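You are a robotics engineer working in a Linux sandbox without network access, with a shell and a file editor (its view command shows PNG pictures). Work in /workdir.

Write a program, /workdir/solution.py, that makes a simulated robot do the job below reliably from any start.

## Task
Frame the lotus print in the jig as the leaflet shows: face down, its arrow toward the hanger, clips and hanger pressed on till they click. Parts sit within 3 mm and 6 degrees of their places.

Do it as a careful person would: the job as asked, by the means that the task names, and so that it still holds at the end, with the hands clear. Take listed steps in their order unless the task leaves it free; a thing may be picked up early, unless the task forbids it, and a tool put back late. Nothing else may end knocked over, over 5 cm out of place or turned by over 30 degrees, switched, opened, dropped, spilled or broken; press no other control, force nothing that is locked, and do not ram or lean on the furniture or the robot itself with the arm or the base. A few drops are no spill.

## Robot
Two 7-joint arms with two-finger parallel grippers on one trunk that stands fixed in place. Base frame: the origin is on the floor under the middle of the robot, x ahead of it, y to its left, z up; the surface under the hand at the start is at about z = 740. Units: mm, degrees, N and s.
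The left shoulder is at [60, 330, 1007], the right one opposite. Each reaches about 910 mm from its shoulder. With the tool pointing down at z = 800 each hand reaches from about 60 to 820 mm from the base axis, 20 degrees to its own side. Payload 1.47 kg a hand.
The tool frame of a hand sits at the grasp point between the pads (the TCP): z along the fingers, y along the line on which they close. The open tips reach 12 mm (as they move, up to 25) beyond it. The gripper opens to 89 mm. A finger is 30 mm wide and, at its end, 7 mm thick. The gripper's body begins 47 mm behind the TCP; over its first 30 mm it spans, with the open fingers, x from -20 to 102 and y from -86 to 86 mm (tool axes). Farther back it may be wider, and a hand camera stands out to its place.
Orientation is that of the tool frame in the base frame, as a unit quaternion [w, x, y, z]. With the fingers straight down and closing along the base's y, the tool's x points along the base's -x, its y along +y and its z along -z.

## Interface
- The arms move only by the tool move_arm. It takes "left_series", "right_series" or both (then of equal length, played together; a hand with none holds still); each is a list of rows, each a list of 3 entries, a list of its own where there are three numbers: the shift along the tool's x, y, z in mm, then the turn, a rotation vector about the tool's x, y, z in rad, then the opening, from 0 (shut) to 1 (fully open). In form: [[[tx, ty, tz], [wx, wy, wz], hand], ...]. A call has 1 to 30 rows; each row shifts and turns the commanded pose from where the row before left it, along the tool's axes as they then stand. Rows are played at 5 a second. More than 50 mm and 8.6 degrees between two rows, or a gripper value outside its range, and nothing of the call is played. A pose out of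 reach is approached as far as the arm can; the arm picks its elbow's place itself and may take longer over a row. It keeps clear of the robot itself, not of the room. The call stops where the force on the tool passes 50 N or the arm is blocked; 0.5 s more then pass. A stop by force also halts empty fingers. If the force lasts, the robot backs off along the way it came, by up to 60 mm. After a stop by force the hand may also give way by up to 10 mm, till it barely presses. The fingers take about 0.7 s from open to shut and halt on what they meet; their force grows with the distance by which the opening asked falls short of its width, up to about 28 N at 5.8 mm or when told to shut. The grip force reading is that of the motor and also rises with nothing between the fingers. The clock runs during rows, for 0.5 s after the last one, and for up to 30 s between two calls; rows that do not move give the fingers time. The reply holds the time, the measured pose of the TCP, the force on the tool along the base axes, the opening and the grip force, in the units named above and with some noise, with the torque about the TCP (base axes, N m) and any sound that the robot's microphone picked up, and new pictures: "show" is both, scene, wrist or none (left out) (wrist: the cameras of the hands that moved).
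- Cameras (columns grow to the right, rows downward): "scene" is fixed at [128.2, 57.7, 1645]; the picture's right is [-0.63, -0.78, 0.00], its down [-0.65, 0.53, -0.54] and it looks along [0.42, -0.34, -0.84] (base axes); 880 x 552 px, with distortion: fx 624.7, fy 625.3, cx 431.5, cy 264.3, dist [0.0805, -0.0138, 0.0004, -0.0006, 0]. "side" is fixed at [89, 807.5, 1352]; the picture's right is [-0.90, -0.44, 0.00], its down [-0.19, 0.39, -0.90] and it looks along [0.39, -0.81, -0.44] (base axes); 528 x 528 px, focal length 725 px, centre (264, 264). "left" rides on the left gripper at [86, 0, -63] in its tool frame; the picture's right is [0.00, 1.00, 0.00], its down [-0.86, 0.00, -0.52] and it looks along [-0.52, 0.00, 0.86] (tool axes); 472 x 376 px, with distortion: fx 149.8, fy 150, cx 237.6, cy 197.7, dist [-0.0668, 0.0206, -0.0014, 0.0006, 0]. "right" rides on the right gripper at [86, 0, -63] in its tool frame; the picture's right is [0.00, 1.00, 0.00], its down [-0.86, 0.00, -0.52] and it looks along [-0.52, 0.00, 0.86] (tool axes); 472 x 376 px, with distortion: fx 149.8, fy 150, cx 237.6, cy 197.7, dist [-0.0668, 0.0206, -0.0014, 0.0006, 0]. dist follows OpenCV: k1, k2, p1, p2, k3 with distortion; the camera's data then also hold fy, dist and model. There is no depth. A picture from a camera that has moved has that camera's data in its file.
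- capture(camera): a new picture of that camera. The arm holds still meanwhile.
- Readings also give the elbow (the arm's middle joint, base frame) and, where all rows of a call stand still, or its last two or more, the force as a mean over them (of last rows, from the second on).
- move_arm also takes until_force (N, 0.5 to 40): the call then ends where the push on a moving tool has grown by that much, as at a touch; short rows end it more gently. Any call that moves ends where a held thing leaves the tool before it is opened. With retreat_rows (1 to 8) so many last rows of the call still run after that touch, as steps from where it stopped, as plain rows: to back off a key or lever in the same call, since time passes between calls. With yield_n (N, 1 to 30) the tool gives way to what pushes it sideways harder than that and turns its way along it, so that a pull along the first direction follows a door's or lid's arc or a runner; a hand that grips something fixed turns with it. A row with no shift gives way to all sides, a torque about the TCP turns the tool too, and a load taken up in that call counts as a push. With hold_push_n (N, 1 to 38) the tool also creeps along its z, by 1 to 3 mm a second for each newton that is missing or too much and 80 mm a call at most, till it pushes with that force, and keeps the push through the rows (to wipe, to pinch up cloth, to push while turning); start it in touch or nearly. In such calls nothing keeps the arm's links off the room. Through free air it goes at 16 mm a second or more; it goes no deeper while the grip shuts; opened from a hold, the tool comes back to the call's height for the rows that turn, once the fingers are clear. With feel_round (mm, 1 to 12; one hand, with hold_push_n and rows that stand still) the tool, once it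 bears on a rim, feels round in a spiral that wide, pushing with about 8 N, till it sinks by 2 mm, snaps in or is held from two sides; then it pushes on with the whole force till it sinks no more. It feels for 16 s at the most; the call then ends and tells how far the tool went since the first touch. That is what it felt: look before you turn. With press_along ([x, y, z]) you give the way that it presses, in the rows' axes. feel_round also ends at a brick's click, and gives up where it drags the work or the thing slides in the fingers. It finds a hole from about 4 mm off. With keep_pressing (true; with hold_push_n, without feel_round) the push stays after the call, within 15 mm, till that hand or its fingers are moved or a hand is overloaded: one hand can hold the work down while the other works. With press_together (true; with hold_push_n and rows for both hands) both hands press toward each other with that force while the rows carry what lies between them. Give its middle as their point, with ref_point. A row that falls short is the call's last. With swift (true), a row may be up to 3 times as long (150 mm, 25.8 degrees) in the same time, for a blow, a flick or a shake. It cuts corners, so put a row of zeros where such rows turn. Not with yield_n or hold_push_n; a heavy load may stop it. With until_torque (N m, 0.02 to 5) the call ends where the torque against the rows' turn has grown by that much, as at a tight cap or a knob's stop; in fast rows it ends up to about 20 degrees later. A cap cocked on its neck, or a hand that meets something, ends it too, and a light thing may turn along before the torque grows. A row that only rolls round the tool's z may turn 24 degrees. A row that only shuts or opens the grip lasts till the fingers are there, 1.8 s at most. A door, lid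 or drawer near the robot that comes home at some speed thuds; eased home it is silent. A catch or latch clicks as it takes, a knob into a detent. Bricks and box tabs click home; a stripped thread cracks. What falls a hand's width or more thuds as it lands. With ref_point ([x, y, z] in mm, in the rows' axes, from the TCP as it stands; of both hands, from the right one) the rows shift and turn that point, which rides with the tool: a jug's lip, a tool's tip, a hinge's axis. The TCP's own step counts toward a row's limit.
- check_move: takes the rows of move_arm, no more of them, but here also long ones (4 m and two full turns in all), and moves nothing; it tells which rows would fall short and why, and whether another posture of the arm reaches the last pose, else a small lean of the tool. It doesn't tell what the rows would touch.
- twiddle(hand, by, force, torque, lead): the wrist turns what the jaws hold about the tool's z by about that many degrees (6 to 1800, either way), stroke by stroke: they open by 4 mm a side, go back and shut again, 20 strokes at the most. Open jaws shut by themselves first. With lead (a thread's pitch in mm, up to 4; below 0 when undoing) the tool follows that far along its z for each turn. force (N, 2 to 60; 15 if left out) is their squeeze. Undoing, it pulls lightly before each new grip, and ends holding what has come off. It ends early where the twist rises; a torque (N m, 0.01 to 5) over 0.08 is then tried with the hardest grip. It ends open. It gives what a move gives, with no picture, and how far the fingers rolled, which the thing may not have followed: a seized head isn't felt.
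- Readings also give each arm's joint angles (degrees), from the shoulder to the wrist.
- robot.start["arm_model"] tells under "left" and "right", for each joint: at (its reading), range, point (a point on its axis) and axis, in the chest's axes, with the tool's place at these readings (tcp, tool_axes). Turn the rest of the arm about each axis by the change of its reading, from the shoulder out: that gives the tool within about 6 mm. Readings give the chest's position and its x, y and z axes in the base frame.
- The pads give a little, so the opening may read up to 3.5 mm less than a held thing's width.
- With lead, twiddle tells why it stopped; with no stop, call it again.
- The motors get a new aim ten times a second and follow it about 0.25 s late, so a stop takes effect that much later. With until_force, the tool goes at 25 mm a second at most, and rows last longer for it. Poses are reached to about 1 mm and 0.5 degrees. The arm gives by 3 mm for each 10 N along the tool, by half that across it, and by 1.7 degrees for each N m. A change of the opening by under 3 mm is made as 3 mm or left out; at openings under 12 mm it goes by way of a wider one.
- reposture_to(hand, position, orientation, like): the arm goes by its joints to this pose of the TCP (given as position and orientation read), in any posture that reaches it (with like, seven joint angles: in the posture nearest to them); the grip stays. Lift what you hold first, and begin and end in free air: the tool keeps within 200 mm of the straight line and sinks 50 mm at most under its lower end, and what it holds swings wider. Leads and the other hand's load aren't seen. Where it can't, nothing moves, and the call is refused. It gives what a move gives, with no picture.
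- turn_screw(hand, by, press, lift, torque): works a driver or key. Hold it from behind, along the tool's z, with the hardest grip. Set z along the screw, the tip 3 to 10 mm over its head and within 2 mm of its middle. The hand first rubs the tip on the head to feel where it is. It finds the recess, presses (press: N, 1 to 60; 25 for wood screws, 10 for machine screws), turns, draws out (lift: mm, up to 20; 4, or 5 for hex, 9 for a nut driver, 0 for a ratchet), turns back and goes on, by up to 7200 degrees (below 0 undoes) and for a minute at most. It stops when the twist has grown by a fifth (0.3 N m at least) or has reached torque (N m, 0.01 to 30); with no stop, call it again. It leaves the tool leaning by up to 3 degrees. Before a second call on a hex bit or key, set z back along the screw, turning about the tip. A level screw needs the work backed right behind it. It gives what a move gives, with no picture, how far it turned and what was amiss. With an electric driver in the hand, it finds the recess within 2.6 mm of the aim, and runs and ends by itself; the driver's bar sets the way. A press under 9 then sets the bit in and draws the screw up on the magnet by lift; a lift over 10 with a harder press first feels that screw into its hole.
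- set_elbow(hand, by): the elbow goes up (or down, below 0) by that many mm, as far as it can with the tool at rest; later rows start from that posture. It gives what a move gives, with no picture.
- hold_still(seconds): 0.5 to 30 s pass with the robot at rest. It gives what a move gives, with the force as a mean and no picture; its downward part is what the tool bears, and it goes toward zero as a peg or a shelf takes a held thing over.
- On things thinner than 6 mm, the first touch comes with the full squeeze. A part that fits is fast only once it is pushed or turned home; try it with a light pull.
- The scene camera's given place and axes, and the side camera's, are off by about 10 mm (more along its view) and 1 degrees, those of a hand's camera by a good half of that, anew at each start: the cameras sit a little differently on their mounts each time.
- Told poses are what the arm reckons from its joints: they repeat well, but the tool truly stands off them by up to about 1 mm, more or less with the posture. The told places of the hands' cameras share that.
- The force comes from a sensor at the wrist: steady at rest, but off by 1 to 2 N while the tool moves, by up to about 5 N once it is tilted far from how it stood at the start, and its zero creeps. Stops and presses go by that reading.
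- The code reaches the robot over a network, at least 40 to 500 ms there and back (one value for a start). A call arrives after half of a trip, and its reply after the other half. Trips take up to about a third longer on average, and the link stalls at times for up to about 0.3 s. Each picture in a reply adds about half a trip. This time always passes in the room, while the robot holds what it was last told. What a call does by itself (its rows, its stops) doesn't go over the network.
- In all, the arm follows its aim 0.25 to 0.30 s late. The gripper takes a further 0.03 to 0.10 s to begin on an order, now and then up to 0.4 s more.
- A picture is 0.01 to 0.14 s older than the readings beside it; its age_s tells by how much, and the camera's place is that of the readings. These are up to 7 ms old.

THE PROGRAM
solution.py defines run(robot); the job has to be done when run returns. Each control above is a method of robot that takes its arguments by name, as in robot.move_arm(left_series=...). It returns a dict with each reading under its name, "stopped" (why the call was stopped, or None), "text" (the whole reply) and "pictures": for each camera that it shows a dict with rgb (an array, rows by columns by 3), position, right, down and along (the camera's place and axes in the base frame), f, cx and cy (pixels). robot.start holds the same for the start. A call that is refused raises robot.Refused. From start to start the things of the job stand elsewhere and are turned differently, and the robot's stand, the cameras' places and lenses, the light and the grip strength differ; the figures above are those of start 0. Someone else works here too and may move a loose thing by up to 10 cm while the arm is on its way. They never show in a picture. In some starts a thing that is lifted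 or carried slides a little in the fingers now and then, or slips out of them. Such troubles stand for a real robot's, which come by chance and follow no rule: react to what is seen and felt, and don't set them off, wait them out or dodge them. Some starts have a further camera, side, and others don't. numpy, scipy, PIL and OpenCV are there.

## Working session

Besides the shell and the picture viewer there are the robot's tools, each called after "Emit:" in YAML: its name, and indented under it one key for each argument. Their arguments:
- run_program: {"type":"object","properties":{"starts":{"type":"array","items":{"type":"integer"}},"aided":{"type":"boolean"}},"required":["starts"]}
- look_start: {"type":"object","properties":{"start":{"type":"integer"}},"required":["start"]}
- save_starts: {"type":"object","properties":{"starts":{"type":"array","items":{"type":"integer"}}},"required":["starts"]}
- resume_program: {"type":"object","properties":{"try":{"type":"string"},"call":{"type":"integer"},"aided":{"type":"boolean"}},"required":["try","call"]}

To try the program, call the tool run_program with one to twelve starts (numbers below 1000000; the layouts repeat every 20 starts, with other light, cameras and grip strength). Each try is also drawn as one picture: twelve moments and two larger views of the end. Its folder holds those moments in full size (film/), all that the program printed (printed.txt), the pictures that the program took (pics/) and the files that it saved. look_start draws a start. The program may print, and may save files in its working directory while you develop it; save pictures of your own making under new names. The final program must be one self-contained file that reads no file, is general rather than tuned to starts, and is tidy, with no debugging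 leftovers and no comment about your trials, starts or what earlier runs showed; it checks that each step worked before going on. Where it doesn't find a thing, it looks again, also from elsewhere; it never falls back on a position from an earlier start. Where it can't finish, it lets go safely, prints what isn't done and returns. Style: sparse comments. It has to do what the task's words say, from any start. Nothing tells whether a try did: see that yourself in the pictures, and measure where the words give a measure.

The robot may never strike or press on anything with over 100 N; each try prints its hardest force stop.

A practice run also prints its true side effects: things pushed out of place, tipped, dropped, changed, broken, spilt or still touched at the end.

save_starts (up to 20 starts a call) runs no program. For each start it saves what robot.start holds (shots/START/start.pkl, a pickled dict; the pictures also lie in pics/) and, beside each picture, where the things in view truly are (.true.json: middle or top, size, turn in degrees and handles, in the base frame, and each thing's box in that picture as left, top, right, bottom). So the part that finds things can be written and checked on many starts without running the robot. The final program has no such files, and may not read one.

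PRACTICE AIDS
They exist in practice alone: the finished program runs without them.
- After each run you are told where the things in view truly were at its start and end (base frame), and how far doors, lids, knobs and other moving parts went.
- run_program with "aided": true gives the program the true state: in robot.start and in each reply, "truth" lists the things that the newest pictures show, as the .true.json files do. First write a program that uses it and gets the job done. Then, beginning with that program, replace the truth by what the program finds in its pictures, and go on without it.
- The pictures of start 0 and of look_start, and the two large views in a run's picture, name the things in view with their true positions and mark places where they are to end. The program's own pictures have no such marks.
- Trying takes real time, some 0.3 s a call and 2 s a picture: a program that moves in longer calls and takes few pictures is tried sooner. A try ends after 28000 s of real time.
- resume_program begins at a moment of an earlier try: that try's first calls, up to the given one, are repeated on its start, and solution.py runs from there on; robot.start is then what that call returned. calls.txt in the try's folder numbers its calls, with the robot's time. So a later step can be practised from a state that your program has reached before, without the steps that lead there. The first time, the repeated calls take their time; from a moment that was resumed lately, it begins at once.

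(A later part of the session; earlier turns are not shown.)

```bash
cd /workdir && grep -n "stop" runs/030_start112/moves.txt | grep -i -v "stopped None\|touch" | head -20 | cut -c1-260; grep -n "def " src/p5_grasp.py src/p6_job.py src/p7_steps.py | cut -c1-150
```

```text
18:10 move_arm 13 {'until_force': 2.0} t 25.5 [508.1, -239.5, 776.5] w 0.0 20.5 F [-0.2, -0.2, -0.1] M [0.02, -0.03, -0.01] J [-23  20  34 131 -20  34  26] E [ 202 -359 1267] STOP stopped in row 11 (right hand): the force on the tool changed by as much as was 
57:31 move_arm 14 {'until_force': 2.5} t 82.0 [527.6, -318.7, 784.3] w 27.9 28.0 F [-0.2, 0.2, -0.9] M [0.02, -0.05, -0.03] J [-11  17  12 129  -6  34   6] E [ 196 -344 1271] STOP stopped in row 14 (right hand): the force on the tool changed by as much as was 
72:40 move_arm 14 {'until_force': 2.5} t 106.1 [525.6, -161.3, 784.1] w 27.9 28.0 F [-0.4, 0.0, -1.1] M [0.01, -0.08, -0.01] J [  3  22  17 123 -10  36  27] E [ 214 -306 1260] STOP stopped in row 13 (right hand): the force on the tool changed by as much as was
87:49 move_arm 14 {'until_force': 2.5} t 126.7 [405.3, -244.1, 783.7] w 27.9 27.9 F [-0.3, -0.1, 0.0] M [0.03, -0.05, -0.01] J [ -6   0  20 152   0  27 -76] E [ 113 -318 1300] STOP stopped in row 13 (right hand): the force on the tool changed by as much as was
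103:59 move_arm 14 {'until_force': 2.5} t 151.4 [613.0, -234.9, 785.4] w 27.9 27.9 F [-0.3, 0.4, 0.5] M [-0.13, -0.03, -0.02] J [ 32  34 -24 106  19  45  87] E [ 243 -242 1224] STOP stopped in row 13 (right hand): the force on the tool changed by as much as wa
124:71 move_arm 10 {'until_force': 1.5} t 180.5 [408.5, -12.1, 770.3] w 17.9 27.5 F [0.2, 0.2, 0.5] M [-0.01, 0.01, -0.05] J [  73   25  -10  140 -108   55  165] E [ 120 -168 1250] STOP stopped in row 9 (right hand): the force on the tool changed by as much as
125:72 move_arm 3 {'until_force': 1.5} t 181.5 [408.3, -12.1, 770.3] w 17.9 27.7 F [-0.5, 0.2, 0.4] M [-0.01, -0.02, -0.05] J [  73   25  -10  140 -108   55  165] E [ 120 -168 1250] STOP stopped in row 2 (right hand): the force on the tool changed by as much a
144:83 move_arm 10 {'until_force': 1.5} t 205.1 [421.3, -12.7, 774.1] w 17.9 28.1 F [0.0, 0.5, 0.5] M [0.0, -0.02, -0.05] J [  70   25  -10  139 -111   54  165] E [ 126 -172 1251] STOP stopped in row 9 (right hand): the force on the tool changed by as much as 
145:84 move_arm 3 {'until_force': 1.5} t 206.2 [421.3, -12.7, 774.1] w 17.9 27.4 F [-0.2, 0.3, 0.7] M [0.0, -0.01, -0.03] J [  70   25  -10  139 -111   54  165] E [ 126 -172 1251] STOP stopped in row 2 (right hand): the force on the tool changed by as much as 
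164:95 move_arm 20 {'until_force': 4.5} t 230.3 [405.4, -319.1, 797.6] w 17.9 27.9 F [-0.3, 0.1, 0.5] M [-0.01, -0.02, -0.01] J [  2  -4   0 154   0  30 -44] E [  92 -329 1303] STOP stopped in row 12 (right hand): the force on the tool changed by as much as wa
167:97 move_arm 16 {'until_force': 4.5} t 232.8 [404.4, -319.7, 798.2] w 17.9 28.4 F [-0.2, 0.1, 0.1] M [0.0, -0.03, -0.01] J [  2  -4   0 154   0  30 -43] E [  90 -329 1303] STOP stopped in row 6 (right hand): the force on the tool changed by as much as was a
170:99 move_arm 16 {'until_force': 4.5} t 235.7 [405.9, -319.5, 797.6] w 17.9 27.7 F [0.0, 0.3, 0.2] M [-0.02, 0.0, -0.01] J [  2  -4   0 154  -1  30 -43] E [  92 -329 1303] STOP stopped in row 7 (right hand): the force on the tool changed by as much as was as
173:101 move_arm 16 {'until_force': 4.5} t 238.3 [405.1, -320.5, 798.2] w 17.9 27.2 F [0.1, 0.1, -0.1] M [-0.01, 0.01, -0.01] J [  2  -4   0 154   0  30 -44] E [  91 -329 1303] STOP stopped in row 6 (right hand): the force on the tool changed by as much as was
176:103 move_arm 15 {'until_force': 4.5} t 240.7 [405.4, -319.9, 798.1] w 17.9 27.9 F [-0.2, 0.0, 0.0] M [0.0, -0.03, -0.01] J [  2  -4   0 154   0  30 -44] E [  92 -329 1303] STOP stopped in row 5 (right hand): the force on the tool changed by as much as was 
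179:105 move_arm 15 {'until_force': 4.5} t 243.5 [405.8, -318.6, 798.1] w 17.9 28.4 F [-0.6, -0.3, 0.5] M [0.02, -0.02, -0.01] J [  2  -4   0 154   0  30 -43] E [  93 -329 1303] STOP stopped in row 7 (right hand): the force on the tool changed by as much as wa
182:107 move_arm 16 {'until_force': 4.5} t 246.1 [405.2, -319.8, 798.1] w 17.9 27.3 F [-0.3, 0.0, 0.1] M [0.01, -0.05, -0.01] J [  2  -4   0 154  -1  30 -42] E [  90 -329 1303] STOP stopped in row 6 (right hand): the force on the tool changed by as much as was
185:109 move_arm 15 {'until_force': 4.5} t 249.5 [404.6, -318.5, 793.1] w 17.9 27.5 F [-0.4, 0.1, 0.5] M [-0.01, -0.03, 0.0] J [  2  -3   0 154   0  29 -43] E [  96 -329 1303] STOP stopped in row 10 (right hand): the force on the tool changed by as much as was
191:113 move_arm 13 {'until_force': 2.0} t 256.6 [404.5, -320.3, 792.4] w 0.0 22.1 F [0.0, 0.0, 0.5] M [0.0, 0.0, 0.0] J [ -2  -3   3 154   0  29   2] E [  96 -328 1302] STOP stopped in row 12 (right hand): the force on the tool changed by as much as was asked
212:125 move_arm 20 {'until_force': 4.5} t 287.3 [403.3, -160.3, 793.4] w 17.9 27.9 F [0.2, -0.1, 0.3] M [0.03, 0.0, 0.0] J [  20    3    7  147   -1   30 -108] E [ 121 -302 1297] STOP stopped in row 14 (right hand): the force on the tool changed by as much as
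218:129 move_arm 14 {'until_force': 2.0} t 295.4 [405.3, -162.7, 792.5] w 0.0 22.0 F [-0.3, -0.2, 0.7] M [0.03, -0.04, -0.01] J [ 19   3   7 147  -1  30  26] E [ 123 -302 1297] STOP stopped in row 12 (right hand): the force on the tool changed by as much as wa
src/p5_grasp.py:7:    def __init__(self, kind, body, T):
src/p5_grasp.py:12:    def middle(self):
src/p5_grasp.py:16:def bar_grip(offset, side, pitch, depth):
src/p5_grasp.py:23:def bar_grips(bar, seat, relief):
src/p5_grasp.py:38:def finger_push(thing, point, way, distance, relief):
src/p5_grasp.py:49:def bar_pushes(bar, relief, ground):
src/p5_grasp.py:64:def part_pushes(part, relief, lane):
src/p5_grasp.py:78:def sheet_grips(sheet, relief, can_lay):
src/p5_grasp.py:98:def edge_push(sheet, point, way, distance, relief, width=70):
src/p5_grasp.py:112:def pinches(part, lane):
src/p5_grasp.py:126:def pad_faces(width):
src/p5_grasp.py:131:def tipping(kind, in_hand):
src/p5_grasp.py:140:def is_upright(part):
src/p5_grasp.py:144:def pinch_options(part, relief, lane):
src/p5_grasp.py:172:def part_grips(part, relief, lane, can_seat):
src/p6_job.py:22:    def __init__(self, robot):
src/p6_job.py:29:    def fixtures(self):
src/p6_job.py:33:    def all_things(self):
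src/p6_job.py:36:    def things(self, without=None):
src/p6_job.py:43:    def standing_sheets(self):
src/p6_job.py:46:    def scene(self, without=None):
src/p6_job.py:50:    def bars(self, without=None):
src/p6_job.py:53:    def ground(self, *without):
src/p6_job.py:59:    def leaflet_foot(self):
src/p6_job.py:63:    def relief(self, without=None, sheets=True):
src/p6_job.py:79:    def see(self, target, yaw, height, back=40, pitch=5, width=WIDE):
src/p6_job.py:89:    def feel_height(self, point, yaw=180, above=14, below=4):
src/p6_job.py:97:    def calibrate(self):
src/p6_job.py:115:    def sight_jig(self, view):
src/p6_job.py:125:    def find_jig(self):
src/p6_job.py:137:    def find_rack(self):
src/p6_job.py:146:    def sight_rack(self, views):
src/p6_job.py:155:    def find_bars(self):
src/p6_job.py:175:    def feel_bar(self, bar, poses):
src/p6_job.py:184:    def find_fallen_bar(self, bar):
src/p6_job.py:205:    def find_in_slot(self, sheet):
src/p6_job.py:215:    def find_sheet(self, sheet):
src/p6_job.py:244:    def find_parts(self):
src/p6_job.py:260:    def look_round(self, place, kind):
src/p6_job.py:266:    def missing(self, kind):
src/p6_job.py:270:    def collect(self, views, kind, points):
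src/p6_job.py:285:    def inspect(self, part):
src/p7_steps.py:3:def corner_miss(body, off):
src/p7_steps.py:11:    def shove(self, start, end, width=0):
src/p7_steps.py:25:    def free_bar(self, bar, seat):
src/p7_steps.py:44:    def pick_bar(self, kind, seat):
src/p7_steps.py:64:    def hover(self, place):
src/p7_steps.py:73:    def sight_held(self, view, *sigmas, **options):
src/p7_steps.py:78:        def in_hand(x):
src/p7_steps.py:81:        def model(x, view):
src/p7_steps.py:92:    def lower_bar(self, seat):
src/p7_steps.py:96:        def at(along, inward, z):
src/p7_steps.py:114:    def lying_at(self, kind, seat):
src/p7_steps.py:124:    def seat_bar(self, name):
src/p7_steps.py:145:    def grip_sheet(self, name, along, goal):
src/p7_steps.py:157:    def draw_sheet(self, name, goal, along, lift):
src/p7_steps.py:169:    def slide_sheet(self, name, goal, lean=0):
src/p7_steps.py:177:    def slides_for(self, points, margin):
src/p7_steps.py:191:    def pinch_plans(self, part):
src/p7_steps.py:201:    def rake_plans(self, part):
src/p7_steps.py:215:    def make_room(self, part):
src/p7_steps.py:227:    def rake(self, part, start, end, width):
src/p7_steps.py:239:    def free_part(self, part, grips):
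src/p7_steps.py:254:    def set_down(self):
src/p7_steps.py:277:    def seat_poses(self, part, in_hand, seat, relief):
src/p7_steps.py:282:    def choose(self, kind, seat, grips):
src/p7_steps.py:306:    def fetch(self, kind, seat):
src/p7_steps.py:310:        def grips(part):
src/p7_steps.py:334:    def aim_part(self, seat):
src/p7_steps.py:363:    def feel_in(self, goal):
src/p7_steps.py:392:    def sight_part(self, part, seat):
src/p7_steps.py:402:    def twist(self, part, seat, angle):
src/p7_steps.py:415:    def square_corner(self, seat):
src/p7_steps.py:424:    def start_part(self, kind, seat):
src/p7_steps.py:442:    def align(self, part, seat):
src/p7_steps.py:453:    def seat_part(self, name):
src/p7_steps.py:475:    def pick_sheet(self, name):
src/p7_steps.py:494:    def sight_print(self):
src/p7_steps.py:505:    def landing(self, name, in_hand):
src/p7_steps.py:512:    def lower_sheet(self, level):
src/p7_steps.py:519:        def standing(x, y, z, dip):
src/p7_steps.py:522:        def corner():
src/p7_steps.py:558:    def sheet_grip(self, sheet, relief):
src/p7_steps.py:561:        def can_lay(in_hand):
src/p7_steps.py:567:    def scoop_sheet(self, sheet, grip, risen):
src/p7_steps.py:586:    def sheet_pushes(self, sheet, relief):
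src/p7_steps.py:615:    def is_in_way(self, T, points):
src/p7_steps.py:619:    def regain_sheet(self, sheet, level):
src/p7_steps.py:644:    def lay_sheet(self, name):
src/p7_steps.py:663:    def recover(self, trouble):
src/p7_steps.py:676:    def attempt(self, step, *arguments):
src/p7_steps.py:691:    def survey(self):
src/p7_steps.py:698:    def assemble(self):
src/p7_steps.py:712:    def let_go(self):
src/p7_steps.py:724:    def undone(self):
src/p7_steps.py:728:def run(robot):
```

```bash
cd /workdir && sed -n 1,75p src/p5_grasp.py; sed -n 108,200p src/p5_grasp.py
```

```text
Grip = collections.namedtuple("Grip", "tool in_hand width opening direct", defaults=(True,))


class Thing:
    def __init__(self, kind, body, T):
        self.kind, self.body, self.T = kind, body, T
        self.grip = self.in_hand = None

    @property
    def middle(self):
        return apply(self.T, self.body.corners.mean(0))


def bar_grip(offset, side, pitch, depth):
    """Tool pose in a bar's axes that has the pads' lowest corner at an offset along it and a depth under its top."""
    T = hand((0, 0, 0), side, pitch)
    corner = apply(T, (-15 * np.sign(pitch), 0, tip_reach(BAR_WIDTH)))
    return shift(*(np.array([offset, BAR_WIDTH / 2, BAR_HEIGHT - depth]) - corner)) @ T


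def bar_grips(bar, seat, relief):
    """Yields the grips, best first, with room for the hand both where the bar lies and at its seat."""
    half = bar.body.corners[:, 0].max()
    options = []
    for side, forward, pitch, depth in itertools.product((0, 180), np.arange(40 - half, half - 39, 12), (0, 10, -10, 20, -20), (9, 6.5)):
        G = bar_grip(forward * (1 if side else -1), side, pitch, depth)
        hard = max(strain(bar.T @ G), strain(shift(z=40) @ bar.T @ G), strain(seat @ G))
        if hard < 1:
            cost = abs(forward - max(half - 95, 0)) / 30 + abs(pitch) / 8 + 4 * hard + 9 - depth
            options += [(cost, G, 11), (cost + 2, G, 6)]
    for _, G, play in sorted(options, key=lambda item: item[0]):
        if min(relief.hand_gap(bar.T @ G, BAR_WIDTH + play, play // 5), relief.hand_gap(seat @ G, BAR_WIDTH + 6, 1)) > 0.7:
            yield Grip(bar.T @ G, inv(G), BAR_WIDTH, BAR_WIDTH + play)


def finger_push(thing, point, way, distance, relief):
    """Start and end of a push of the shut fingers' tips through a point of a thing, or None."""
    for yaw in bearing(way) + np.array([90, 270, 0, 180]):
        T = hand(point + Z * tip_reach(0), yaw)
        start = next(U for U in (shift(*-back * way) @ T for back in itertools.count(0, 2)) if thing.body.distance(thing.T, apply(U, finger_points(0))).min() > 3.5)
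        end = shift(*(distance + 4) * way) @ start
        if max(strain(start), strain(end)) < 0.9 and relief.hand_gap(line(start, end, 4), 0, 2).min() > 1:
            return start, end
    return None


def bar_pushes(bar, relief, ground):
    """Yields (start, end, the bar's pose afterwards) for pushes on an end of a bar, along it or across it."""
    half, foot, level = bar.body.corners[:, 0].max(), bar_foot(bar.body), flat(*bar.T[:3, 3], yaw_of(bar.T))
    moves = [((end * (half - 14), y), -end * X, distance) for end in (1, -1) for y in (14, 4, 24, -8) for distance in (45, 90)]
    moves += [((end * (half - inset), 14), side * Y, distance) for end in (1, -1) for side in (1, -1) for inset in (32, 14, 0) for distance in (25, 45, 80)]
    for (x, y), way, distance in moves:
        pivot = level @ shift(-0.41 * half * np.sign(x), 14)
        swing = pivot @ turn(Z * np.degrees(np.arctan(way[1] * distance / (x + 0.41 * half * np.sign(x))))) @ inv(pivot)
        after = swing @ shift(*level[:3, 0] * way[0] * distance) @ bar.T
        if ground.lets_slide(bar.T, after, foot):
            push = finger_push(bar, apply(bar.T, (x, y, BAR_HEIGHT)) - 8 * Z, level[:3, :3] @ way, distance, relief)
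            if push:
                yield *push, after


def part_pushes(part, relief, lane):
    """Yields (start, end, the part's pose afterwards) for pushes on a small part, short and low ones first."""
    wire = WIRES[part.kind]
    middle = np.r_[part.T[:2, 3], apply(part.T, wire)[:, 2].min()]
    for distance, angle in itertools.product((15, 30, 50, 80), range(0, 360, 30)):
        way = apply(turn(Z * angle), lane)
        after = shift(*way * distance) @ part.T
        if relief.lets_slide(part.T, after, 0.7 * wire):
            points = [middle + height * Z + aside * np.cross(way, Z) for height in (3.5, 7, 10) for aside in (0, 6, -6, 12, -12)]
            push = next(filter(None, (finger_push(part, point, way, distance, relief) for point in points)), None)
            if push:
                yield *push, after
            return shift(z=lift) @ T, shift(*way * (distance + 6) + lift * Z) @ T, width
    return None


def pinches(part, lane):
    """Ways to pinch a small part, in its axes: the closing line, the width and where the pads can bear."""
    square = np.array(list(itertools.product(np.linspace(-6, 6, 5), repeat=2)))
    if part.kind == "key":
        flanks = [(x, 0, z) for x in (-9, 9) for z in np.linspace(-6, 6, 5)]
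        askew = lane @ part.T[:3, :3]
        return [(X, 18, np.insert(square, 0, 0, 1)), (Y, 12, np.array(flanks)), (Z, 12, np.insert(square * (1.4, 0.7), 2, 0, 1)),
                (askew, round(np.ptp(part.body.corners @ askew)) + 0.5, np.outer(np.linspace(-6, 6, 5), part.T[2, :3]))]
    end, hub = part.body.corners[:, 0].max(), np.outer(np.linspace(-7, 7, 8), Z)
    return [(apply(turn(Z * angle), Y), 14, hub) for angle in range(0, 180, 15)] + [
        (Z, 14, np.c_[np.r_[disc(0, 0, 6.5, 12), disc(0, 0, 3, 6)], np.zeros(18)]),
        (X, end + 7, np.array([((end - 7) / 2, y, -6) for y in (-2, 0, 2)]))]


def pad_faces(width):
    x, z = np.meshgrid(np.linspace(-15.5, 15.5, 17), tip_reach(width) - np.arange(0, 20, 2.0))
    return np.concatenate([np.c_[x.ravel(), np.full(x.size, side * width / 2), z.ravel()] for side in (1, -1)])


def tipping(kind, in_hand):
    """The tool pitch at which to set a held part down, and its tilt from upright then."""
    pitches = np.arange(-20, 66, 2.5)
    up = in_hand[0, 2] * np.sin(np.radians(pitches)) - in_hand[2, 2] * np.cos(np.radians(pitches))
    tilts = np.degrees(np.arccos(np.clip(abs(up) if kind == "key" else up, -1, 1)))
    best = (tilts + 0.05 * abs(pitches)).argmin()
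    return pitches[best], tilts[best]


def is_upright(part):
    return min(tilt_of(part.T), 180 - tilt_of(part.T) if part.kind == "key" else 180) < 8


def pinch_options(part, relief, lane):
    """Yields (cost, tool pose, the part's pose in the hand, width, whether the pads hold it true)."""
    for axis, width, patch in pinches(part, lane):
        across, patch = part.T[:3, :3] @ axis, apply(part.T, patch)
        for y, pitch in itertools.product((across, -across) if abs(across[2]) < 0.36 else (), (0, 12, -12, 24, -24, 36)):
            R = np.eye(4)
            R[:3, 0] = unit(np.cross(y, -Z))
            R[:3, 1:3] = np.c_[y, np.cross(R[:3, 0], y)]
            R = R @ turn(Y * pitch)
            local = apply(inv(R), patch)
            for roll in (0, 9, -9, 18, -18) if part.kind == "key" else (0,):
                middle = shift(*patch.mean(0))
                rolled = middle @ R @ turn(X * roll) @ inv(middle @ R)
                near = rolled @ middle @ R @ shift(z=-32)
                hard = strain(near)
                if hard >= 1 or relief.gap([near @ shift(x) for x in (-13, 0, 13)], housing_points(width), 0).max() < 0:
                    continue
                for slide, bite in itertools.product((0, 3, -3, 6, -6, 9, -9, 13, -13, 17, -17), (3, 4.5, 6, 8, 10, 12)):
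                    x, tip = local[:, 0].mean() - slide, local[:, 2].min() + bite
                    inset = np.minimum(tip - local[:, 2], 15 - abs(local[:, 0] - x))
                    if inset.max() < 2.5 + abs(roll) / 6:
                        continue
                    true = part.kind != "key" or width == 18 or np.ptp(local[inset > 0.5][:, ::2], axis=0).max() > 13
                    T = R @ shift(x, local[:, 1].mean(), tip - tip_reach(width))
                    cost = (abs(pitch) + abs(slide) + 4 * abs(roll)) / 12 + 3 * hard + 9 / inset.max() + 12 * (inset.max() < 3.5)
                    yield cost + 2 * (width > 20) + 12 * abs(y[2]) + 2 * (not true) + (width == 12), rolled @ T, inv(T) @ part.T, width, true


def part_grips(part, relief, lane, can_seat):
    """Yields the grips of a small part, best first: those that let it be seated at once, then those that let it be set upright."""
    options = []
    for cost, T, in_hand, width, true in pinch_options(part, relief, lane):
        pitch, tilt = tipping(part.kind, in_hand)
        down, corners = turn(Y * pitch)[2, :3], np.array([(x, 0, tip_reach(width)) for x in (-15, 15)])
        sticks_out = (apply(in_hand, part.body.corners) @ down).max() - (corners @ down).max()
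        direct = bool(true and is_upright(part) and sticks_out > 4.5)
        detour = 10 + max(3 - sticks_out, 0) / 2 + (tilt / 10 if tilt < 33 else 12 + min(max(tilt - 60, 0) / 3, 14))
        for tight, margin, play in (0, 3, 8), (3, 2, 8), (25, 1, 5):
            grip = Grip(T, in_hand, width, width + play, True)
            options += [(cost + tight, margin, grip)] * direct + [(cost + tight + detour, margin, grip._replace(direct=False))]
    for _, margin, grip in sorted(options, key=lambda item: item[0]):
        if (relief.gap(grip.tool, finger_points(grip.opening), margin) > min(margin, 1.5) and relief.gap(grip.tool, finger_points(grip.width // 2), 0) > -0.5
                and relief.gap([grip.tool @ shift(z=-back) for back in (0, 12, 30)], housing_points(grip.opening), 4).min() > 4
                and part.body.distance(grip.in_hand, pad_faces(grip.width + 4)).min() > 1.3 and (not grip.direct or can_seat(grip.in_hand))):
            yield grip
```

```bash
cd /workdir && sed -n 1,24p src/p7_steps.py; sed -n 188,335p src/p7_steps.py; grep -n "STOP" runs/030_start112/moves.txt | grep -v "changed by as much" | cut -c1-330; awk '$1>=434 && $1<=438 || $1>=464 && $1<=468 || $1>=475 && $1<=479 || $1>=496 && $1<=500' runs/030_start112/moves.txt | cut -c1-260
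```

```text
def corner_miss(body, off):
    """How far a body's corners are shifted by a pose, at most, along each axis."""
    return abs(apply(off, body.corners) - body.corners).max(0)


class Job(Bench):
    """The steps of the leaflet."""

    def shove(self, start, end, width=0):
        """Lowers the fingers beside a thing, to the ground at most, and pushes it along."""
        arm = self.arm
        arm.travel(shift(z=20) @ start, self.relief(), width)
        arm.failed.append(start)
        arm.reach(shift(z=-2.5) @ start, force=1.5, step=1.2, spare=4)
        above = arm.pose[2, 3] - start[2, 3]
        level = shift(z=above + 0.3 if arm.reply["stopped"] else 0)
        if above < 2.5:
            arm.reach(level @ start, level @ end, force=6, step=2)
        log('shoved', P(start), above, level[2, 3], (arm.pose - end)[:3, 3], arm.force)  #dbg
        arm.move(shift(*2 * unit((start - end)[:3, 3]) + Z) @ arm.pose, settle=0)
        arm.rise(30, 10)

                cost += price
        return cost, slides

    def pinch_plans(self, part):
        """Yields (cost, slides, None) for the grips of a part that the sheets can be cleared for."""
        tried = set()
        for grip in self.arm.untried(part_grips(part, self.relief(part, False), self.rack[:3, 0], lambda in_hand: False)):
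            if grip.tool[:3, :3].round(2).tobytes() not in tried:
                tried.add(grip.tool[:3, :3].round(2).tobytes())
                points = np.r_[finger_points(grip.opening), housing_points(grip.opening)]
                cost, slides = self.slides_for(apply(inv(self.rack) @ grip.tool, np.r_[points, points - 15 * Z, points - 30 * Z]), 13)
                yield cost + len(tried) / 10, slides, None

    def rake_plans(self, part):
        """Yields (cost, slides, stroke) for drawing a part along its lane with one of the open fingers."""
        corners, relief = apply(inv(self.rack) @ part.T, part.body.corners), self.relief(part, False)
        x, y, _ = corners.mean(0)
        lane = np.clip(60 * round(y / 60), -120, 120)
        for (way, goal), yaw, aside, width in itertools.product(((-1, -50), (1, 90)), (90, 270), (0, 1, -1, 2, -2), (WIDE, 70, 50)):
            start = way * ((way * corners[:, 0]).min() - 3 + width / 2)
            T = hand((start, lane + aside, 4.5 + tip_reach(width)), yaw)
            if way * (goal - x) > 10 and relief.gap(self.rack @ T, finger_points(width), 2) > 2 and strain(self.rack @ T) < 1:
                end = shift(goal - x + 3 * way) @ T
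                cost, slides = self.slides_for(np.concatenate([apply(U, housing_points(width)) for U in (T, end)]), 6.5)
                wide = relief.gap(self.rack @ T, finger_points(width), 3) > 2
                yield cost + 2 + way / 2 + abs(aside) / 10 - wide, slides, (T, end, width)

    def make_room(self, part):
        """Slides sheets along their rails, and a part along its lane, so that the hand can get at it; tells whether there was a way."""
        cost, slides, stroke = min([*self.pinch_plans(part), *self.rake_plans(part)], key=lambda plan: plan[0], default=(np.inf, {}, None))
        log('make room', apply(inv(self.rack), part.middle), cost, slides, stroke and (P(stroke[0]), P(stroke[1]), stroke[2]))  #dbg
        if cost == np.inf:
            return False
        for name, goal in slides.items():
            self.slide_sheet(name, goal, np.sign(SLOTS[name] - apply(inv(self.rack), part.middle)[1]))
        if stroke:
            self.rake(part, *stroke)
        return True

    def rake(self, part, start, end, width):
        arm = self.arm
        self.sight_rack([arm.travel(self.rack @ shift(z=140) @ start, self.relief(), width, look=True)])
        arm.reach(self.rack @ shift(z=26) @ start, step=5)
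        arm.reach(self.rack @ start, force=2.5, step=2)
        above = (inv(self.rack) @ arm.pose - start)[2, 3]
        if above < 3:
            arm.reach(self.rack @ shift(z=2 * above) @ end, force=4, step=5)
            part.T = shift(*(arm.pose - self.rack @ start)[:2, 3]) @ part.T
        log('raked', above, (inv(self.rack) @ arm.pose - end)[:3, 3], arm.force)  #dbg
        arm.rise(135, 15, settle=0)

    def free_part(self, part, grips):
        """Pushes a small part to where it can be gripped, or else as far as it goes; tells whether there was a way."""
        before, push = part.T, None
        for *poses, part.T in list(part_pushes(part, self.relief(part), self.rack[:3, 0])):
            if self.arm.is_new(poses[0]) and part.middle[0] > self.front + 30:
                push = poses
                if next(grips(part), None):
                    break
        part.T = before
        log('free part', P(before), push and (P(push[0]), P(push[1])))  #dbg
        if push:
            self.shove(*push)
            part.T = shift(*(self.arm.pose - push[0])[:2, 3] * 0.85) @ before
        return bool(push)

    def set_down(self):
        """Lays the held small part on the empty board, as near to upright as the wrist can tip it."""
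        arm, part = self.arm, self.arm.held
        relief, options = self.relief(), []
        pitch, _ = tipping(part.kind, part.in_hand)
        points = np.r_[arm.load(), finger_points(part.grip), finger_points(part.grip + 10)]
        for x, y, yaw in itertools.product((-70, -20, 30), (-50, 0), range(0, 360, 20)):
            spot, T = apply(self.board, (x, y, 0)), hand((0, 0, 0), yaw, pitch)
            T = shift(*(spot - apply(T, part.in_hand[:3, 3]))[:2], spot[2] - apply(T, points)[:, 2].min()) @ T
            crowd = sum(apart(thing.middle, spot) < 45 for thing in self.loose if thing is not part)
            if relief.gap(T, housing_points(part.grip + 10), 8) > 3:
                options.append((crowd + max(strain(T), strain(shift(z=40) @ T)) + apart(spot, SHOULDER) / 1000 + abs(wrist_turn(T)) / 900, T))
        if not options:
            raise Trouble(f"there is no room to lay the {part.kind} down")
        T = min(options, key=lambda item: item[0])[1]
        arm.travel(shift(z=14) @ T, relief, settle=0)
        arm.reach(shift(z=-4) @ T, force=1.5, step=2)
        log('set down', part.kind, pitch, _, arm.pose[2, 3] - T[2, 3], arm.force)  #dbg
        arm.release(12)
        arm.rise(25, 8)
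        self.loose.remove(part)
        self.loose.insert(0, part)

    def seat_poses(self, part, in_hand, seat, relief):
        """The easy tool poses, best first, that have a held part at its seat."""
        poses = [self.jig @ seat @ turn(Z * flip) @ inv(in_hand) for flip in ((0, 180) if part.kind == "key" else (0,))]
        return sorted((T for T in poses if strain(T) < 0.8 and relief.gap(T, housing_points(26), 4) > 0), key=strain)

    def choose(self, kind, seat, grips):
        """The loose part to take next: one that is in the way at the seat, one of the kind, or one that is in the way of these."""
        for look in None, self.find_parts, lambda: self.look_round(self.jig[:3, 3], kind), lambda: self.look_round(self.board[:3, 3], kind):
            if look:
                look()
            small = [part for part in self.loose if part.kind in PARTS]
            at_seat = [part for part in small if apart(part.middle, apply(self.jig, seat[:3, 3])) < 42]
            wanted = [part for part in small if part.kind == kind]
            beside = [part for part in small if part.kind != kind and any(apart(part.middle, other.middle) < 45 for other in wanted)]
            for parts in at_seat, wanted, beside:
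                for part in parts:
                    if next(grips(part), None):
                        return part
                for part in parts:
                    self.inspect(part)
                    if next(grips(part), None) or self.standing and self.make_room(part):
                        return part
            for part in at_seat + wanted:
                if self.free_part(part, grips):
                    return part
            if wanted and look:
                raise Trouble(f"no {kind} can be reached")
        raise Trouble(f"no {kind} is to be found")

    def fetch(self, kind, seat):
        """Gets a part into the hand so that it can go to its seat, setting it upright on the board first if need be."""
        arm = self.arm

        def grips(part):
            relief = self.relief(part)
            return arm.untried(part_grips(part, relief, self.rack[:3, 0], lambda in_hand: part.kind == kind and self.seat_poses(part, in_hand, seat, relief)))

        for _ in range(7):
            part = self.choose(kind, seat, grips)
            self.inspect(part)
            grip = next(grips(part), None)
            if grip is None:
                continue
            log('pinch', part.kind, P(part.T), grip[2:], np.round(yaw_and_lean(grip.tool)[0]), yaw_and_lean(grip.tool)[1], grip.in_hand[:3, 3])  #dbg
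            view = arm.travel(grip.tool @ shift(z=-30), self.relief(), grip.opening, look=True)
            if view.shows(part.middle, self.scene(part)):
                evidence, area, _ = Patch(view, part.kind, part.middle, self.scene(part)).evidence(part.T)
                log('last look', part.kind, evidence / (area + 1), area)  #dbg
                if evidence < 0.1 * area:
                    raise Lost(part)
            arm.take(part, grip)
            arm.move(arm.pose @ shift(z=-30), 12, 0)
            if grip.direct:
                return part
            self.set_down()
        raise Trouble(f"no {kind} comes to lie so that it can be gripped")

    def aim_part(self, seat):
        """Shows the camera the held part over its seat; gives that seat, as seen, and the tool pose that has the part in it."""
806:467 move_arm 2 {} t 1025.0 [601.4, -364.2, 781.6] w 0.0 22.9 F [0.0, -0.1, 2.4] M [0.07, -0.04, 0.01] J [ 12  28 -10 116 -34  36 -66] E [ 240 -300 1242] STOP stopped in row 1 (right hand): the force on the tool passed its limit at 50 N (the readings are from after the stop); the commanded pose is now the measured one {'stops
863:499 move_arm 2 {} t 1101.5 [654.8, -371.3, 777.7] w 0.0 21.9 F [0.1, 0.7, 5.5] M [0.04, -0.07, 0.0] J [-12  34   9 105  -8  34 -87] E [ 265 -366 1220] STOP stopped in row 2 (right hand): the force on the tool passed its limit at 50 N (the readings are from after the stop); the commanded pose is now the measured one {'stops s
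434 move_arm 1 {} t 925.3 [423.6, -405.8, 811.4] w 88.8 0.0 F [-0.1, 0.5, 0.4] M [-0.07, -0.01, 0.0] J [ -6  -2  -6 149  -1  33 -91] E [ 101 -340 1302]   2.8s
435 move_arm 8 {'show': 'wrist', 'swift': True} t 927.5 [433.5, -357.8, 801.0] w 35.6 0.0 F [0.1, 0.2, -0.3] M [-0.05, 0.01, -0.01] J [ -1  -1   4 151 -49  31 -66] E [ 109 -327 1301]   3.3s
436 move_arm 11 {'until_force': 4} t 930.4 [438.3, -370.6, 773.8] w 35.6 0.1 F [-0.2, 0.1, -0.1] M [-0.02, -0.02, 0.01] J [ -2   6   2 150 -58  27 -59] E [ 140 -332 1294]   3.4s
437 move_arm 2 {} t 931.6 [438.7, -371.7, 774.1] w 0.0 22.2 F [-0.1, -2.6, 0.8] M [-0.09, -0.03, 0.01] J [ -2   5   2 150 -58  27 -59] E [ 140 -332 1294]   2.8s
438 move_arm 2 {} t 932.8 [438.2, -370.7, 773.9] w 36.0 0.0 F [-0.1, 0.2, -0.2] M [-0.03, -0.02, 0.0] J [ -2   5   2 150 -58  27 -59] E [ 140 -332 1294]   3.0s
464 move_arm 1 {} t 1018.4 [553.7, -387.1, 811.1] w 88.8 0.2 F [-0.2, -0.1, -0.4] M [0.02, -0.01, -0.01] J [  2  18  -8 122   3  40 -49] E [ 201 -334 1269]   2.9s
465 move_arm 10 {'show': 'wrist', 'swift': True} t 1021.0 [596.2, -354.4, 801.3] w 38.7 0.1 F [-0.1, -0.5, -0.2] M [0.06, -0.01, 0.01] J [ 13  25 -10 117 -32  38 -67] E [ 227 -300 1252]   3.8s
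466 move_arm 11 {'until_force': 4} t 1023.9 [599.5, -365.9, 774.9] w 38.7 0.0 F [0.0, -0.3, 0.1] M [0.05, 0.01, 0.01] J [ 13  29 -10 116 -34  36 -66] E [ 243 -299 1239]   2.8s
467 move_arm 2 {} t 1025.0 [601.4, -364.2, 781.6] w 0.0 22.9 F [0.0, -0.1, 2.4] M [0.07, -0.04, 0.01] J [ 12  28 -10 116 -34  36 -66] E [ 240 -300 1242] STOP stopped in row 1 (right hand): the force on the tool passed its limit at 50 N (the readings are from a
468 move_arm 2 {} t 1026.4 [600.7, -364.9, 779.7] w 38.7 0.2 F [-0.2, -0.1, -0.1] M [0.01, -0.02, 0.01] J [ 12  28 -10 116 -34  36 -66] E [ 241 -300 1242]  {'stops so far': '1, the hardest at 50 N'} 1.6s
475 move_arm 1 {} t 1044.3 [580.4, -333.1, 810.3] w 88.4 0.1 F [-0.2, -0.1, 0.0] M [0.02, -0.03, 0.0] J [ 23  24 -25 116  14  43  30] E [ 218 -286 1256]  {'stops so far': '1, the hardest at 50 N'} 2.4s
476 move_arm 12 {'show': 'wrist', 'swift': True} t 1047.3 [614.8, -362.3, 802.1] w 38.4 0.2 F [-0.3, 0.1, -0.2] M [-0.02, -0.04, 0.01] J [  8  27  -8 112 -14  39 -80] E [ 238 -314 1245]  {'stops so far': '1, the hardest at 50 N'} 4.2s
477 move_arm 12 {'until_force': 4} t 1050.4 [615.9, -368.7, 773.1] w 38.4 0.1 F [-0.3, -0.4, 0.0] M [0.06, -0.03, 0.01] J [  7  30  -8 112 -14  35 -80] E [ 253 -315 1233]  {'stops so far': '1, the hardest at 50 N'} 4.0s
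478 move_arm 2 {} t 1051.8 [617.9, -368.1, 780.4] w 0.0 21.9 F [-4.5, 0.3, 10.6] M [0.17, 0.11, 0.04] J [  6  30  -8 111 -13  36 -81] E [ 251 -316 1235]  {'stops so far': '1, the hardest at 50 N'} 2.4s
479 move_arm 2 {} t 1053.4 [618.4, -368.0, 780.1] w 38.7 0.1 F [-0.2, -0.1, 0.0] M [0.02, -0.02, 0.01] J [  6  30  -8 111 -13  36 -81] E [ 251 -316 1235]  {'stops so far': '1, the hardest at 50 N'} 1.9s
496 move_arm 1 {} t 1095.3 [611.8, -374.2, 811.9] w 88.8 0.1 F [0.1, -0.6, 0.2] M [0.1, 0.02, 0.01] J [ -1  27  -4 108   2  45 -26] E [ 239 -337 1244]  {'stops so far': '1, the hardest at 50 N'} 2.0s
497 move_arm 8 {'show': 'wrist', 'swift': True} t 1097.5 [648.7, -373.1, 799.5] w 35.6 0.0 F [0.1, -0.3, 0.1] M [0.06, 0.02, 0.01] J [-12  31   9 106  -7  37 -87] E [ 253 -364 1231]  {'stops so far': '1, the hardest at 50 N'} 3.2s
498 move_arm 11 {'until_force': 4} t 1100.4 [652.8, -371.7, 769.6] w 35.6 0.1 F [-0.2, -0.5, -0.3] M [0.08, -0.04, 0.01] J [-12  35   8 105  -8  34 -87] E [ 268 -366 1217]  {'stops so far': '1, the hardest at 50 N'} 3.6s
499 move_arm 2 {} t 1101.5 [654.8, -371.3, 777.7] w 0.0 21.9 F [0.1, 0.7, 5.5] M [0.04, -0.07, 0.0] J [-12  34   9 105  -8  34 -87] E [ 265 -366 1220] STOP stopped in row 2 (right hand): the force on the tool passed its limit at 50 N (the readings are from aft
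500 move_arm 2 {} t 1103.3 [654.5, -371.2, 777.9] w 36.0 0.1 F [0.0, -0.2, -0.2] M [0.04, 0.0, 0.01] J [-12  34   9 105  -8  34 -87] E [ 264 -366 1220]  {'stops so far': '2, the hardest at 50 N'} 1.9s
```

```bash
cd /workdir && grep -h "take clip 30\|take hanger [2-9][0-9]\|take key" runs/02[0-9]_*/log.txt runs/030_*/log.txt | awk '{print $3,$4,$5, ($6<$5-4?"MISS":"ok")}' | sort | uniq -c; grep -h "take clip 14\|take hanger 14" runs/02[0-9]_*/log.txt runs/030_*/log.txt | awk '{print $3,$4,$5, ($6<$5-4?"MISS":"ok")}' | sort | uniq -c;  grep -H "take clip 30\|take hanger [2-9][0-9]" runs/*/log.txt | cut -c1-140; sed -n 1,400p src/p3_arm.py | grep -n "def "
```

```text
      7 take clip 30.7 MISS
     13 take clip 30.7 ok
      7 take hanger 36.6 ok
      4 take key 12 MISS
     87 take key 12 ok
      2 take key 12.5 ok
      1 take key 13.5 MISS
      2 take key 13.5 ok
      1 take key 14.5 MISS
      2 take key 15.5 ok
      1 take key 16.5 MISS
      2 take key 16.5 ok
    314 take key 18 ok
      4 take key 20.5 MISS
      1 take key 20.5 ok
      3 take key 21.5 MISS
      2 take key 22.5 MISS
      8 take clip 14 MISS
    332 take clip 14 ok
      1 take hanger 14 MISS
     90 take hanger 14 ok
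runs/018_start26/log.txt:[c356 p94] take clip 30.7 29.1 [-0.15 -0.87  0.85] [-1.1 -0.2  2.3]
runs/020_start63/log.txt:[c511 p134] take hanger 36.6 35.1 [-0.49  0.07  1.36] [-0.6 -1.5  1.3]
runs/020_start65/log.txt:[c453 p133] take hanger 36.6 34.4 [-0.08 -0.02  1.97] [ 0.  -1.8  3.4]
runs/020_start66/log.txt:[c395 p138] take clip 30.7 30.4 [ 0.25 -0.34 -0.32] [-0.6  0.8 -0.4]
runs/020_start67/log.txt:[c489 p116] take clip 30.7 30.8 [0.4  0.12 0.58] [ 0.1  0.8 -0.4]
runs/020_start70/log.txt:[c373 p88] take clip 30.7 30.8 [-0.13  0.29 -0.58] [-0.1  0.1  0.2]
runs/021_start72/log.txt:[c980 p250] take clip 30.7 16.3 [0.73 0.77 4.83] [-9.5  1.9 16.6]
runs/021_start72/log.txt:[c991 p256] take clip 30.7 30.8 [-0.03  0.03  0.44] [-0.8  0.5  0.5]
runs/021_start73/log.txt:[c462 p110] take clip 30.7 30.8 [-1.34  0.81 -0.06] [0.  0.2 0.1]
runs/021_start83/log.txt:[c688 p148] take hanger 36.6 35.9 [ 0.56  0.07 -0.02] [-0.9  0.   0.3]
runs/022_start72/log.txt:[c451 p111] take clip 30.7 31.3 [ 0.41  0.03 -0.9 ] [-1.4  0.   0.4]
runs/022_start83/log.txt:[c474 p115] take hanger 36.6 35.9 [ 0.03  0.41 -0.56] [-0.3 -0.5  0.1]
runs/022_start86/log.txt:[c320 p79] take clip 30.7 30.7 [-0.1   0.03 -1.37] [0.5 0.1 0.4]
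runs/022_start87/log.txt:[c577 p102] take clip 30.7 31.2 [ 0.93 -0.49  0.52] [-0.4  0.3 -0.7]
runs/026_start92/log.txt:[c479 p122] take clip 30.7 30.4 [ 0.77 -0.62  0.26] [0.7 0.  1.2]
runs/026_start93/log.txt:[c424 p107] take clip 30.7 0.0 [-1.21 -2.96  5.82] [-0.8 -0.8  1.9]
runs/027_start93/log.txt:[c16 p13] take clip 30.7 30.8 [-0.07  0.72 -0.81] [-0.2 -0.8  1.3]
runs/029_start103/log.txt:[c558 p120] take hanger 36.6 34.9 [-0.68  1.46  2.12] [-0.2 -1.3  3.1]
runs/029_start105/log.txt:[c541 p142] take hanger 36.6 35.9 [-0.09  0.44  0.38] [0.1 0.9 0.3]
runs/029_start118/log.txt:[c497 p126] take hanger 36.6 36.0 [0.27 0.99 0.18] [-0.2  0.3 -0.8]
runs/030_start112/log.txt:[c437 p106] take clip 30.7 0.0 [ 1.85  0.18 -0.65] [-0.1 -2.6  0.8]
runs/030_start112/log.txt:[c467 p118] take clip 30.7 0.0 [ 1.57 -3.1   6.97] [ 0.  -0.1  2.4]
runs/030_start112/log.txt:[c478 p124] take clip 30.7 0.0 [ 1.03 -1.9   7.61] [-4.5  0.3 10.6]
runs/030_start112/log.txt:[c499 p132] take clip 30.7 0.0 [-1.53 -3.92  7.12] [0.1 0.7 5.5]
runs/030_start113/log.txt:[c467 p115] take clip 30.7 10.8 [0.11 2.02 7.25] [-3.7  1.9 15.1]
runs/030_start116/log.txt:[c353 p86] take clip 30.7 30.8 [-0.33 -0.38 -0.62] [ 0.4 -1.1  0.9]
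runs/030_start116/log.txt:[c364 p89] take clip 30.7 30.8 [-0.46 -0.53 -0.5 ] [ 0.4 -0.7  0.1]
runs/030_start116/log.txt:[c404 p98] take clip 30.7 30.8 [-0.93 -0.44 -0.23] [0.6 0.  1. ]
1:def wire_points(prisms, spacing):
11:def finger_points(width):
24:def housing_points(width):
34:    def __init__(self, scene, table):
41:    def height(self, points, margin=0):
47:    def resting(self, T, foot):
53:    def gap(self, poses, points, margin):
59:    def lets_slide(self, start, end, points):
63:    def hand_gap(self, poses, width, margin=8, load=None):
68:def heading(T):
72:def yaw_and_lean(T):
80:def forearm(T):
87:def wrist_turn(T):
92:def strain(T):
98:def reading_pose(reply, side):
105:def rows_for(start, poses, opening):
110:def line(start, end, step=45.0, degrees=8.0):
119:    def __init__(self, robot):
125:    def read(self, reply):
134:    def call(self, control, **arguments):
140:    def play(self, poses, settle=0, look=False, **options):
154:    def load(self):
157:    def look(self):
162:    def move(self, T, step=45.0, settle=1, **options):
165:    def rise(self, height, step=45.0, **options):
168:    def jaws(self, width, **options):
172:    def touch(self, *way, force=2.0, step=1.5):
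178:    def reach(self, *way, force=3.0, step=3.0, spare=2.0):
189:    def push(self, limit):
200:    def route(self, T, height, pace):
215:    def raise_elbow(self):
221:    def unwind(self):
227:    def travel(self, T, relief, width=None, settle=2, **options):
251:    def take(self, thing, grip):
267:    def is_new(self, tool, reach=7):
271:    def untried(self, grips):
274:    def release(self, play=6.0, **options):
279:    def park_left(self):
287:def viewpoint(target, yaw, height, back=0.0, pitch=0.0):
```

```bash
cd /workdir && awk '/^class Arm/{f=1} f' src/p3_arm.py; grep -n "def tip_reach" -A6 src/*.py
```

```text
class Arm:
    """The right arm. Every move is reckoned from the measured pose."""

    def __init__(self, robot):
        self.robot, self.asked, self.held, self.failed, self.zero = robot, WIDE, None, [], np.zeros(3)
        self.clicked = self.has_taken = False
        self.lens = {"told": MOUNT.copy(), "mount": MOUNT, "gain": np.ones(3, np.float32)}
        self.read(robot.start)

    def read(self, reply):
        self.reply, self.pose = reply, reading_pose(reply, "right")
        self.width, self.force = reply["right_grip_width"], np.array(reply["right_ft_force"])
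        self.clicked |= any(sound in str(reply.get("heard")) for sound in ("snap", "click"))
        if self.held and ("left the tool" in str(reply["stopped"]) or self.width < self.held.grip / 3):
            thing, self.held = self.held, None
            thing.T = self.pose @ thing.in_hand
            raise Lost(thing, "slipped out of the fingers")

    def call(self, control, **arguments):
        try:
            self.read(getattr(self.robot, control)(**arguments))
        except self.robot.Refused as refusal:
            raise Trouble(f"{control} was refused: {refusal}") from None

    def play(self, poses, settle=0, look=False, **options):
        """Plays poses as rows. Gives a view if asked to look, else whether a force stopped the call."""
        poses = list(poses) or [self.pose]
        rows = rows_for(self.pose, poses + poses[-1:] * settle, float(np.clip(self.asked / WIDE, 0, 1)))
        for i in range(0, len(rows), 30):
            show = {"show": "wrist"} if look and i + 30 >= len(rows) else {}
            self.call("move_arm", right_series=rows[i:i + 30], **show, **options)
            if self.reply["stopped"]:
                break
        if look:
            shown = self.reply.get("pictures") or {}
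            return View(shown["right"], self.pose, self.width, self.lens) if "right" in shown else self.look()
        return bool(self.reply["stopped"])

    def load(self):
        return apply(self.held.in_hand, wire_points(self.held.body.prisms, 12)) if self.held else None

    def look(self):
        reply = self.robot.capture(camera="right")
        self.clicked |= "snap" in str(reply.get("heard"))
        return View(reply["pictures"]["right"], self.pose, self.width, self.lens)

    def move(self, T, step=45.0, settle=1, **options):
        return self.play(line(self.pose, T, step), settle, **options)

    def rise(self, height, step=45.0, **options):
        return self.move(shift(z=height) @ self.pose, step, **options)

    def jaws(self, width, **options):
        self.asked = width
        return self.play([], 1, **options)

    def touch(self, *way, force=2.0, step=1.5):
        """Goes slowly through some poses till the push has grown by the force; tells whether it did."""
        legs = list(zip((self.pose,) + way, way))
        step = max(step, sum(np.linalg.norm((b - a)[:3, 3]) for a, b in legs) / (29 - len(legs)))
        return self.play([T for a, b in legs for T in line(a, b, step)], 1, until_force=force)

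    def reach(self, *way, force=3.0, step=3.0, spare=2.0):
        """Like touch, but goes on after a stop that does not repeat. Tells whether it got to within spare of the end."""
        for again in range(4):
            before = self.pose
            if not self.touch(*way, force=force, step=step) or np.linalg.norm((self.pose - way[-1])[:3, 3]) < spare:
                return True
            if again and np.linalg.norm((self.pose - before)[:3, 3]) < 2.5:
                break
            way = way[-1:]
        return False

    def push(self, limit):
        """Pushes straight down, little by little, till a click or the force limit; then eases off."""
        inward = unit((SHOULDER - self.pose[:3, 3]) * (1, 1, 0))
        for i in range(int(limit / 2)):
            load = self.force - self.zero
            if self.clicked or load[2] > limit:
                break
            self.move(shift(*0.13 * load * (1, 1, 0) + (2 if i else 3.5) * (0.3 * inward - Z)) @ self.pose)
            log('push', self.pose[:3, 3], self.force - self.zero, self.clicked)  #dbg
        self.move(shift(*(self.force - self.zero) * (0.13, 0.13, 0.4)) @ self.pose)

    def route(self, T, height, pace):
        """Poses up to a height, across and down to T. The wrist turns the way that it can go, and far only while upright."""
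        (yaw0, lean0), (yaw1, lean1) = yaw_and_lean(self.pose), yaw_and_lean(T)
        yaw0 += 360 * round((180 + heading(self.pose) - self.reply["right_joint angles"][6] - yaw0) / 360)
        yaw1 += 360 * round((180 + heading(T) - wrist_turn(T) - yaw1) / 360)
        a, b = np.r_[self.pose[:2, 3], max(self.pose[2, 3], height), yaw0, lean0], np.r_[T[:2, 3], max(T[2, 3], height), yaw1, lean1]
        upright = [np.r_[c[:4], 0, 0, 0] for c in (a, b) if np.linalg.norm(c[4:]) > 20 and abs(yaw1 - yaw0) > 25]
        stops = [a]
        for c in upright + [b]:
            n = int(max(np.linalg.norm((c - stops[-1])[:3]) / 90, np.linalg.norm((c - stops[-1])[3:]) / 18) / pace) + 1
            stops += list(np.linspace(stops[-1], c, n + 1)[1:])
        across = [hand(c[:3], c[3]) @ turn(c[4:]) for c in stops]
        up = line(self.pose, across[0], 45 * pace) if a[2] > self.pose[2, 3] else []
        return up, across[1:], (line(across[-1], T, 45 * pace) if b[2] > T[2, 3] else [])

    def raise_elbow(self):
        reach = unit(apply(self.pose, -330 * Z) - SHOULDER)
        elbow = np.array(self.reply["right_elbow"]) - SHOULDER
        if abs(unit(elbow - elbow @ reach * reach) @ unit(np.cross(Z, reach))) > 0.5:
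            self.call("set_elbow", hand="right", by=250)

    def unwind(self):
        """Brings the arm back to its usual posture, high over the table."""
        self.rise(max(1080 - self.pose[2, 3], 0), 20)
        self.move(shift(*(np.array([450, -280, 1080]) - self.pose[:3, 3])) @ self.pose, 25)
        self.call("reposture_to", hand="right", position=[450, -280, 1080], orientation=[0, 1, 0, 0], like=[0, -15, 0, 115, 0, 80, 5])

    def travel(self, T, relief, width=None, settle=2, **options):
        """Goes to T at the lowest height that keeps the hand and its load clear."""
        widths, load = {self.width, self.width if width is None else width}, self.load()
        for again in False, True:
            if again or self.reply["right_joint angles"][5] < 0:
                self.unwind()
            elif relief.hand_gap(self.pose, self.width, 3, load) > 4:
                self.raise_elbow()
            for height in np.arange(min(self.pose[2, 3], T[2, 3]), 1200, 12):
                up, across, down = self.route(T, height, 0.42 if self.held else 1.0)
                dense = [U for a, b in zip(([self.pose] + up)[-1:] + across, across) for U in line(a, b, 12)]
                if all(relief.hand_gap(dense, w, 8, load).min() > 7 for w in widths):
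                    break
            else:
                raise Trouble("there is no free way for the hand")
            if width is not None and up and abs(width - self.asked) > 3:
                self.play(up)
                up = []
            self.asked = self.asked if width is None else width
            result = self.play(up + up[-1:] + across + (across[-1:] + down if down else []), settle, swift=not self.held, **options)
            if np.linalg.norm((self.pose - T)[:3, 3]) < 8 and np.linalg.norm(rotvec_of(inv(T) @ self.pose)) < 4:
                return result
        raise Trouble("the arm does not get where it should")

    def take(self, thing, grip):
        """Comes down on a thing from close above and shuts the fingers on it."""
        if not self.reach(grip.tool, force=4):
            self.failed.append(grip.tool)
            raise Lost(thing, "has something in its way")
        self.jaws(0)
        off = (inv(self.pose) @ grip.tool)[:3, 3]
        log('take', thing.kind, grip.width, self.width, off, self.force)  #dbg
        least = max(grip.width - 4.2, grip.width / 3) if grip.direct else grip.width / 3
        if not least < self.width < grip.width + (2 if grip.direct else 4):
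            self.failed.append(grip.tool)
            self.jaws(grip.opening)
            raise Lost(thing, "was missed by the fingers")
        self.held, self.has_taken = thing, True
        thing.grip, thing.in_hand = grip.width, shift(off[0], 0, off[2]) @ grip.in_hand

    def is_new(self, tool, reach=7):
        """Whether a tool pose is unlike those that have failed."""
        return not any(np.linalg.norm((T - tool)[:3, 3]) < reach and np.linalg.norm(rotvec_of(inv(T) @ tool)) < 10 for T in self.failed)

    def untried(self, grips):
        return (grip for grip in grips if self.is_new(grip.tool))

    def release(self, play=6.0, **options):
        thing, self.held = self.held, None
        thing.T = self.pose @ thing.in_hand
        return self.jaws(thing.grip + play, **options)

    def park_left(self):
        """Takes the left hand out of the way, above everything on the table."""
        start = reading_pose(self.reply, "left")
        up = shift(z=max(1050 - start[2, 3], 0)) @ start
        aside = shift(400 - up[0, 3], 480 - up[1, 3]) @ up
        self.call("move_arm", left_series=rows_for(start, line(start, up) + line(up, aside), 1.0)[:30])


def viewpoint(target, yaw, height, back=0.0, pitch=0.0):
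    """Tool pose that has the camera a height over the target, and back from it on the camera's side."""
    T = hand((0, 0, 0), yaw, pitch)
    return shift(*(np.asarray(target) + apply(turn(Z * yaw), (-back, 0, height)) - (T @ MOUNT)[:3, 3])) @ T


src/p1_shapes.py:152:def tip_reach(width):
src/p1_shapes.py-153-    return np.sqrt(55 ** 2 - (width / 2 - 9) ** 2) - 29.9
src/p1_shapes.py-154-
src/p1_shapes.py-155-
src/p1_shapes.py-156-def both_sides(prisms):
src/p1_shapes.py-157-    return [V * (1, side, 1) for V in prisms for side in (1, -1)]
src/p1_shapes.py-158-
```

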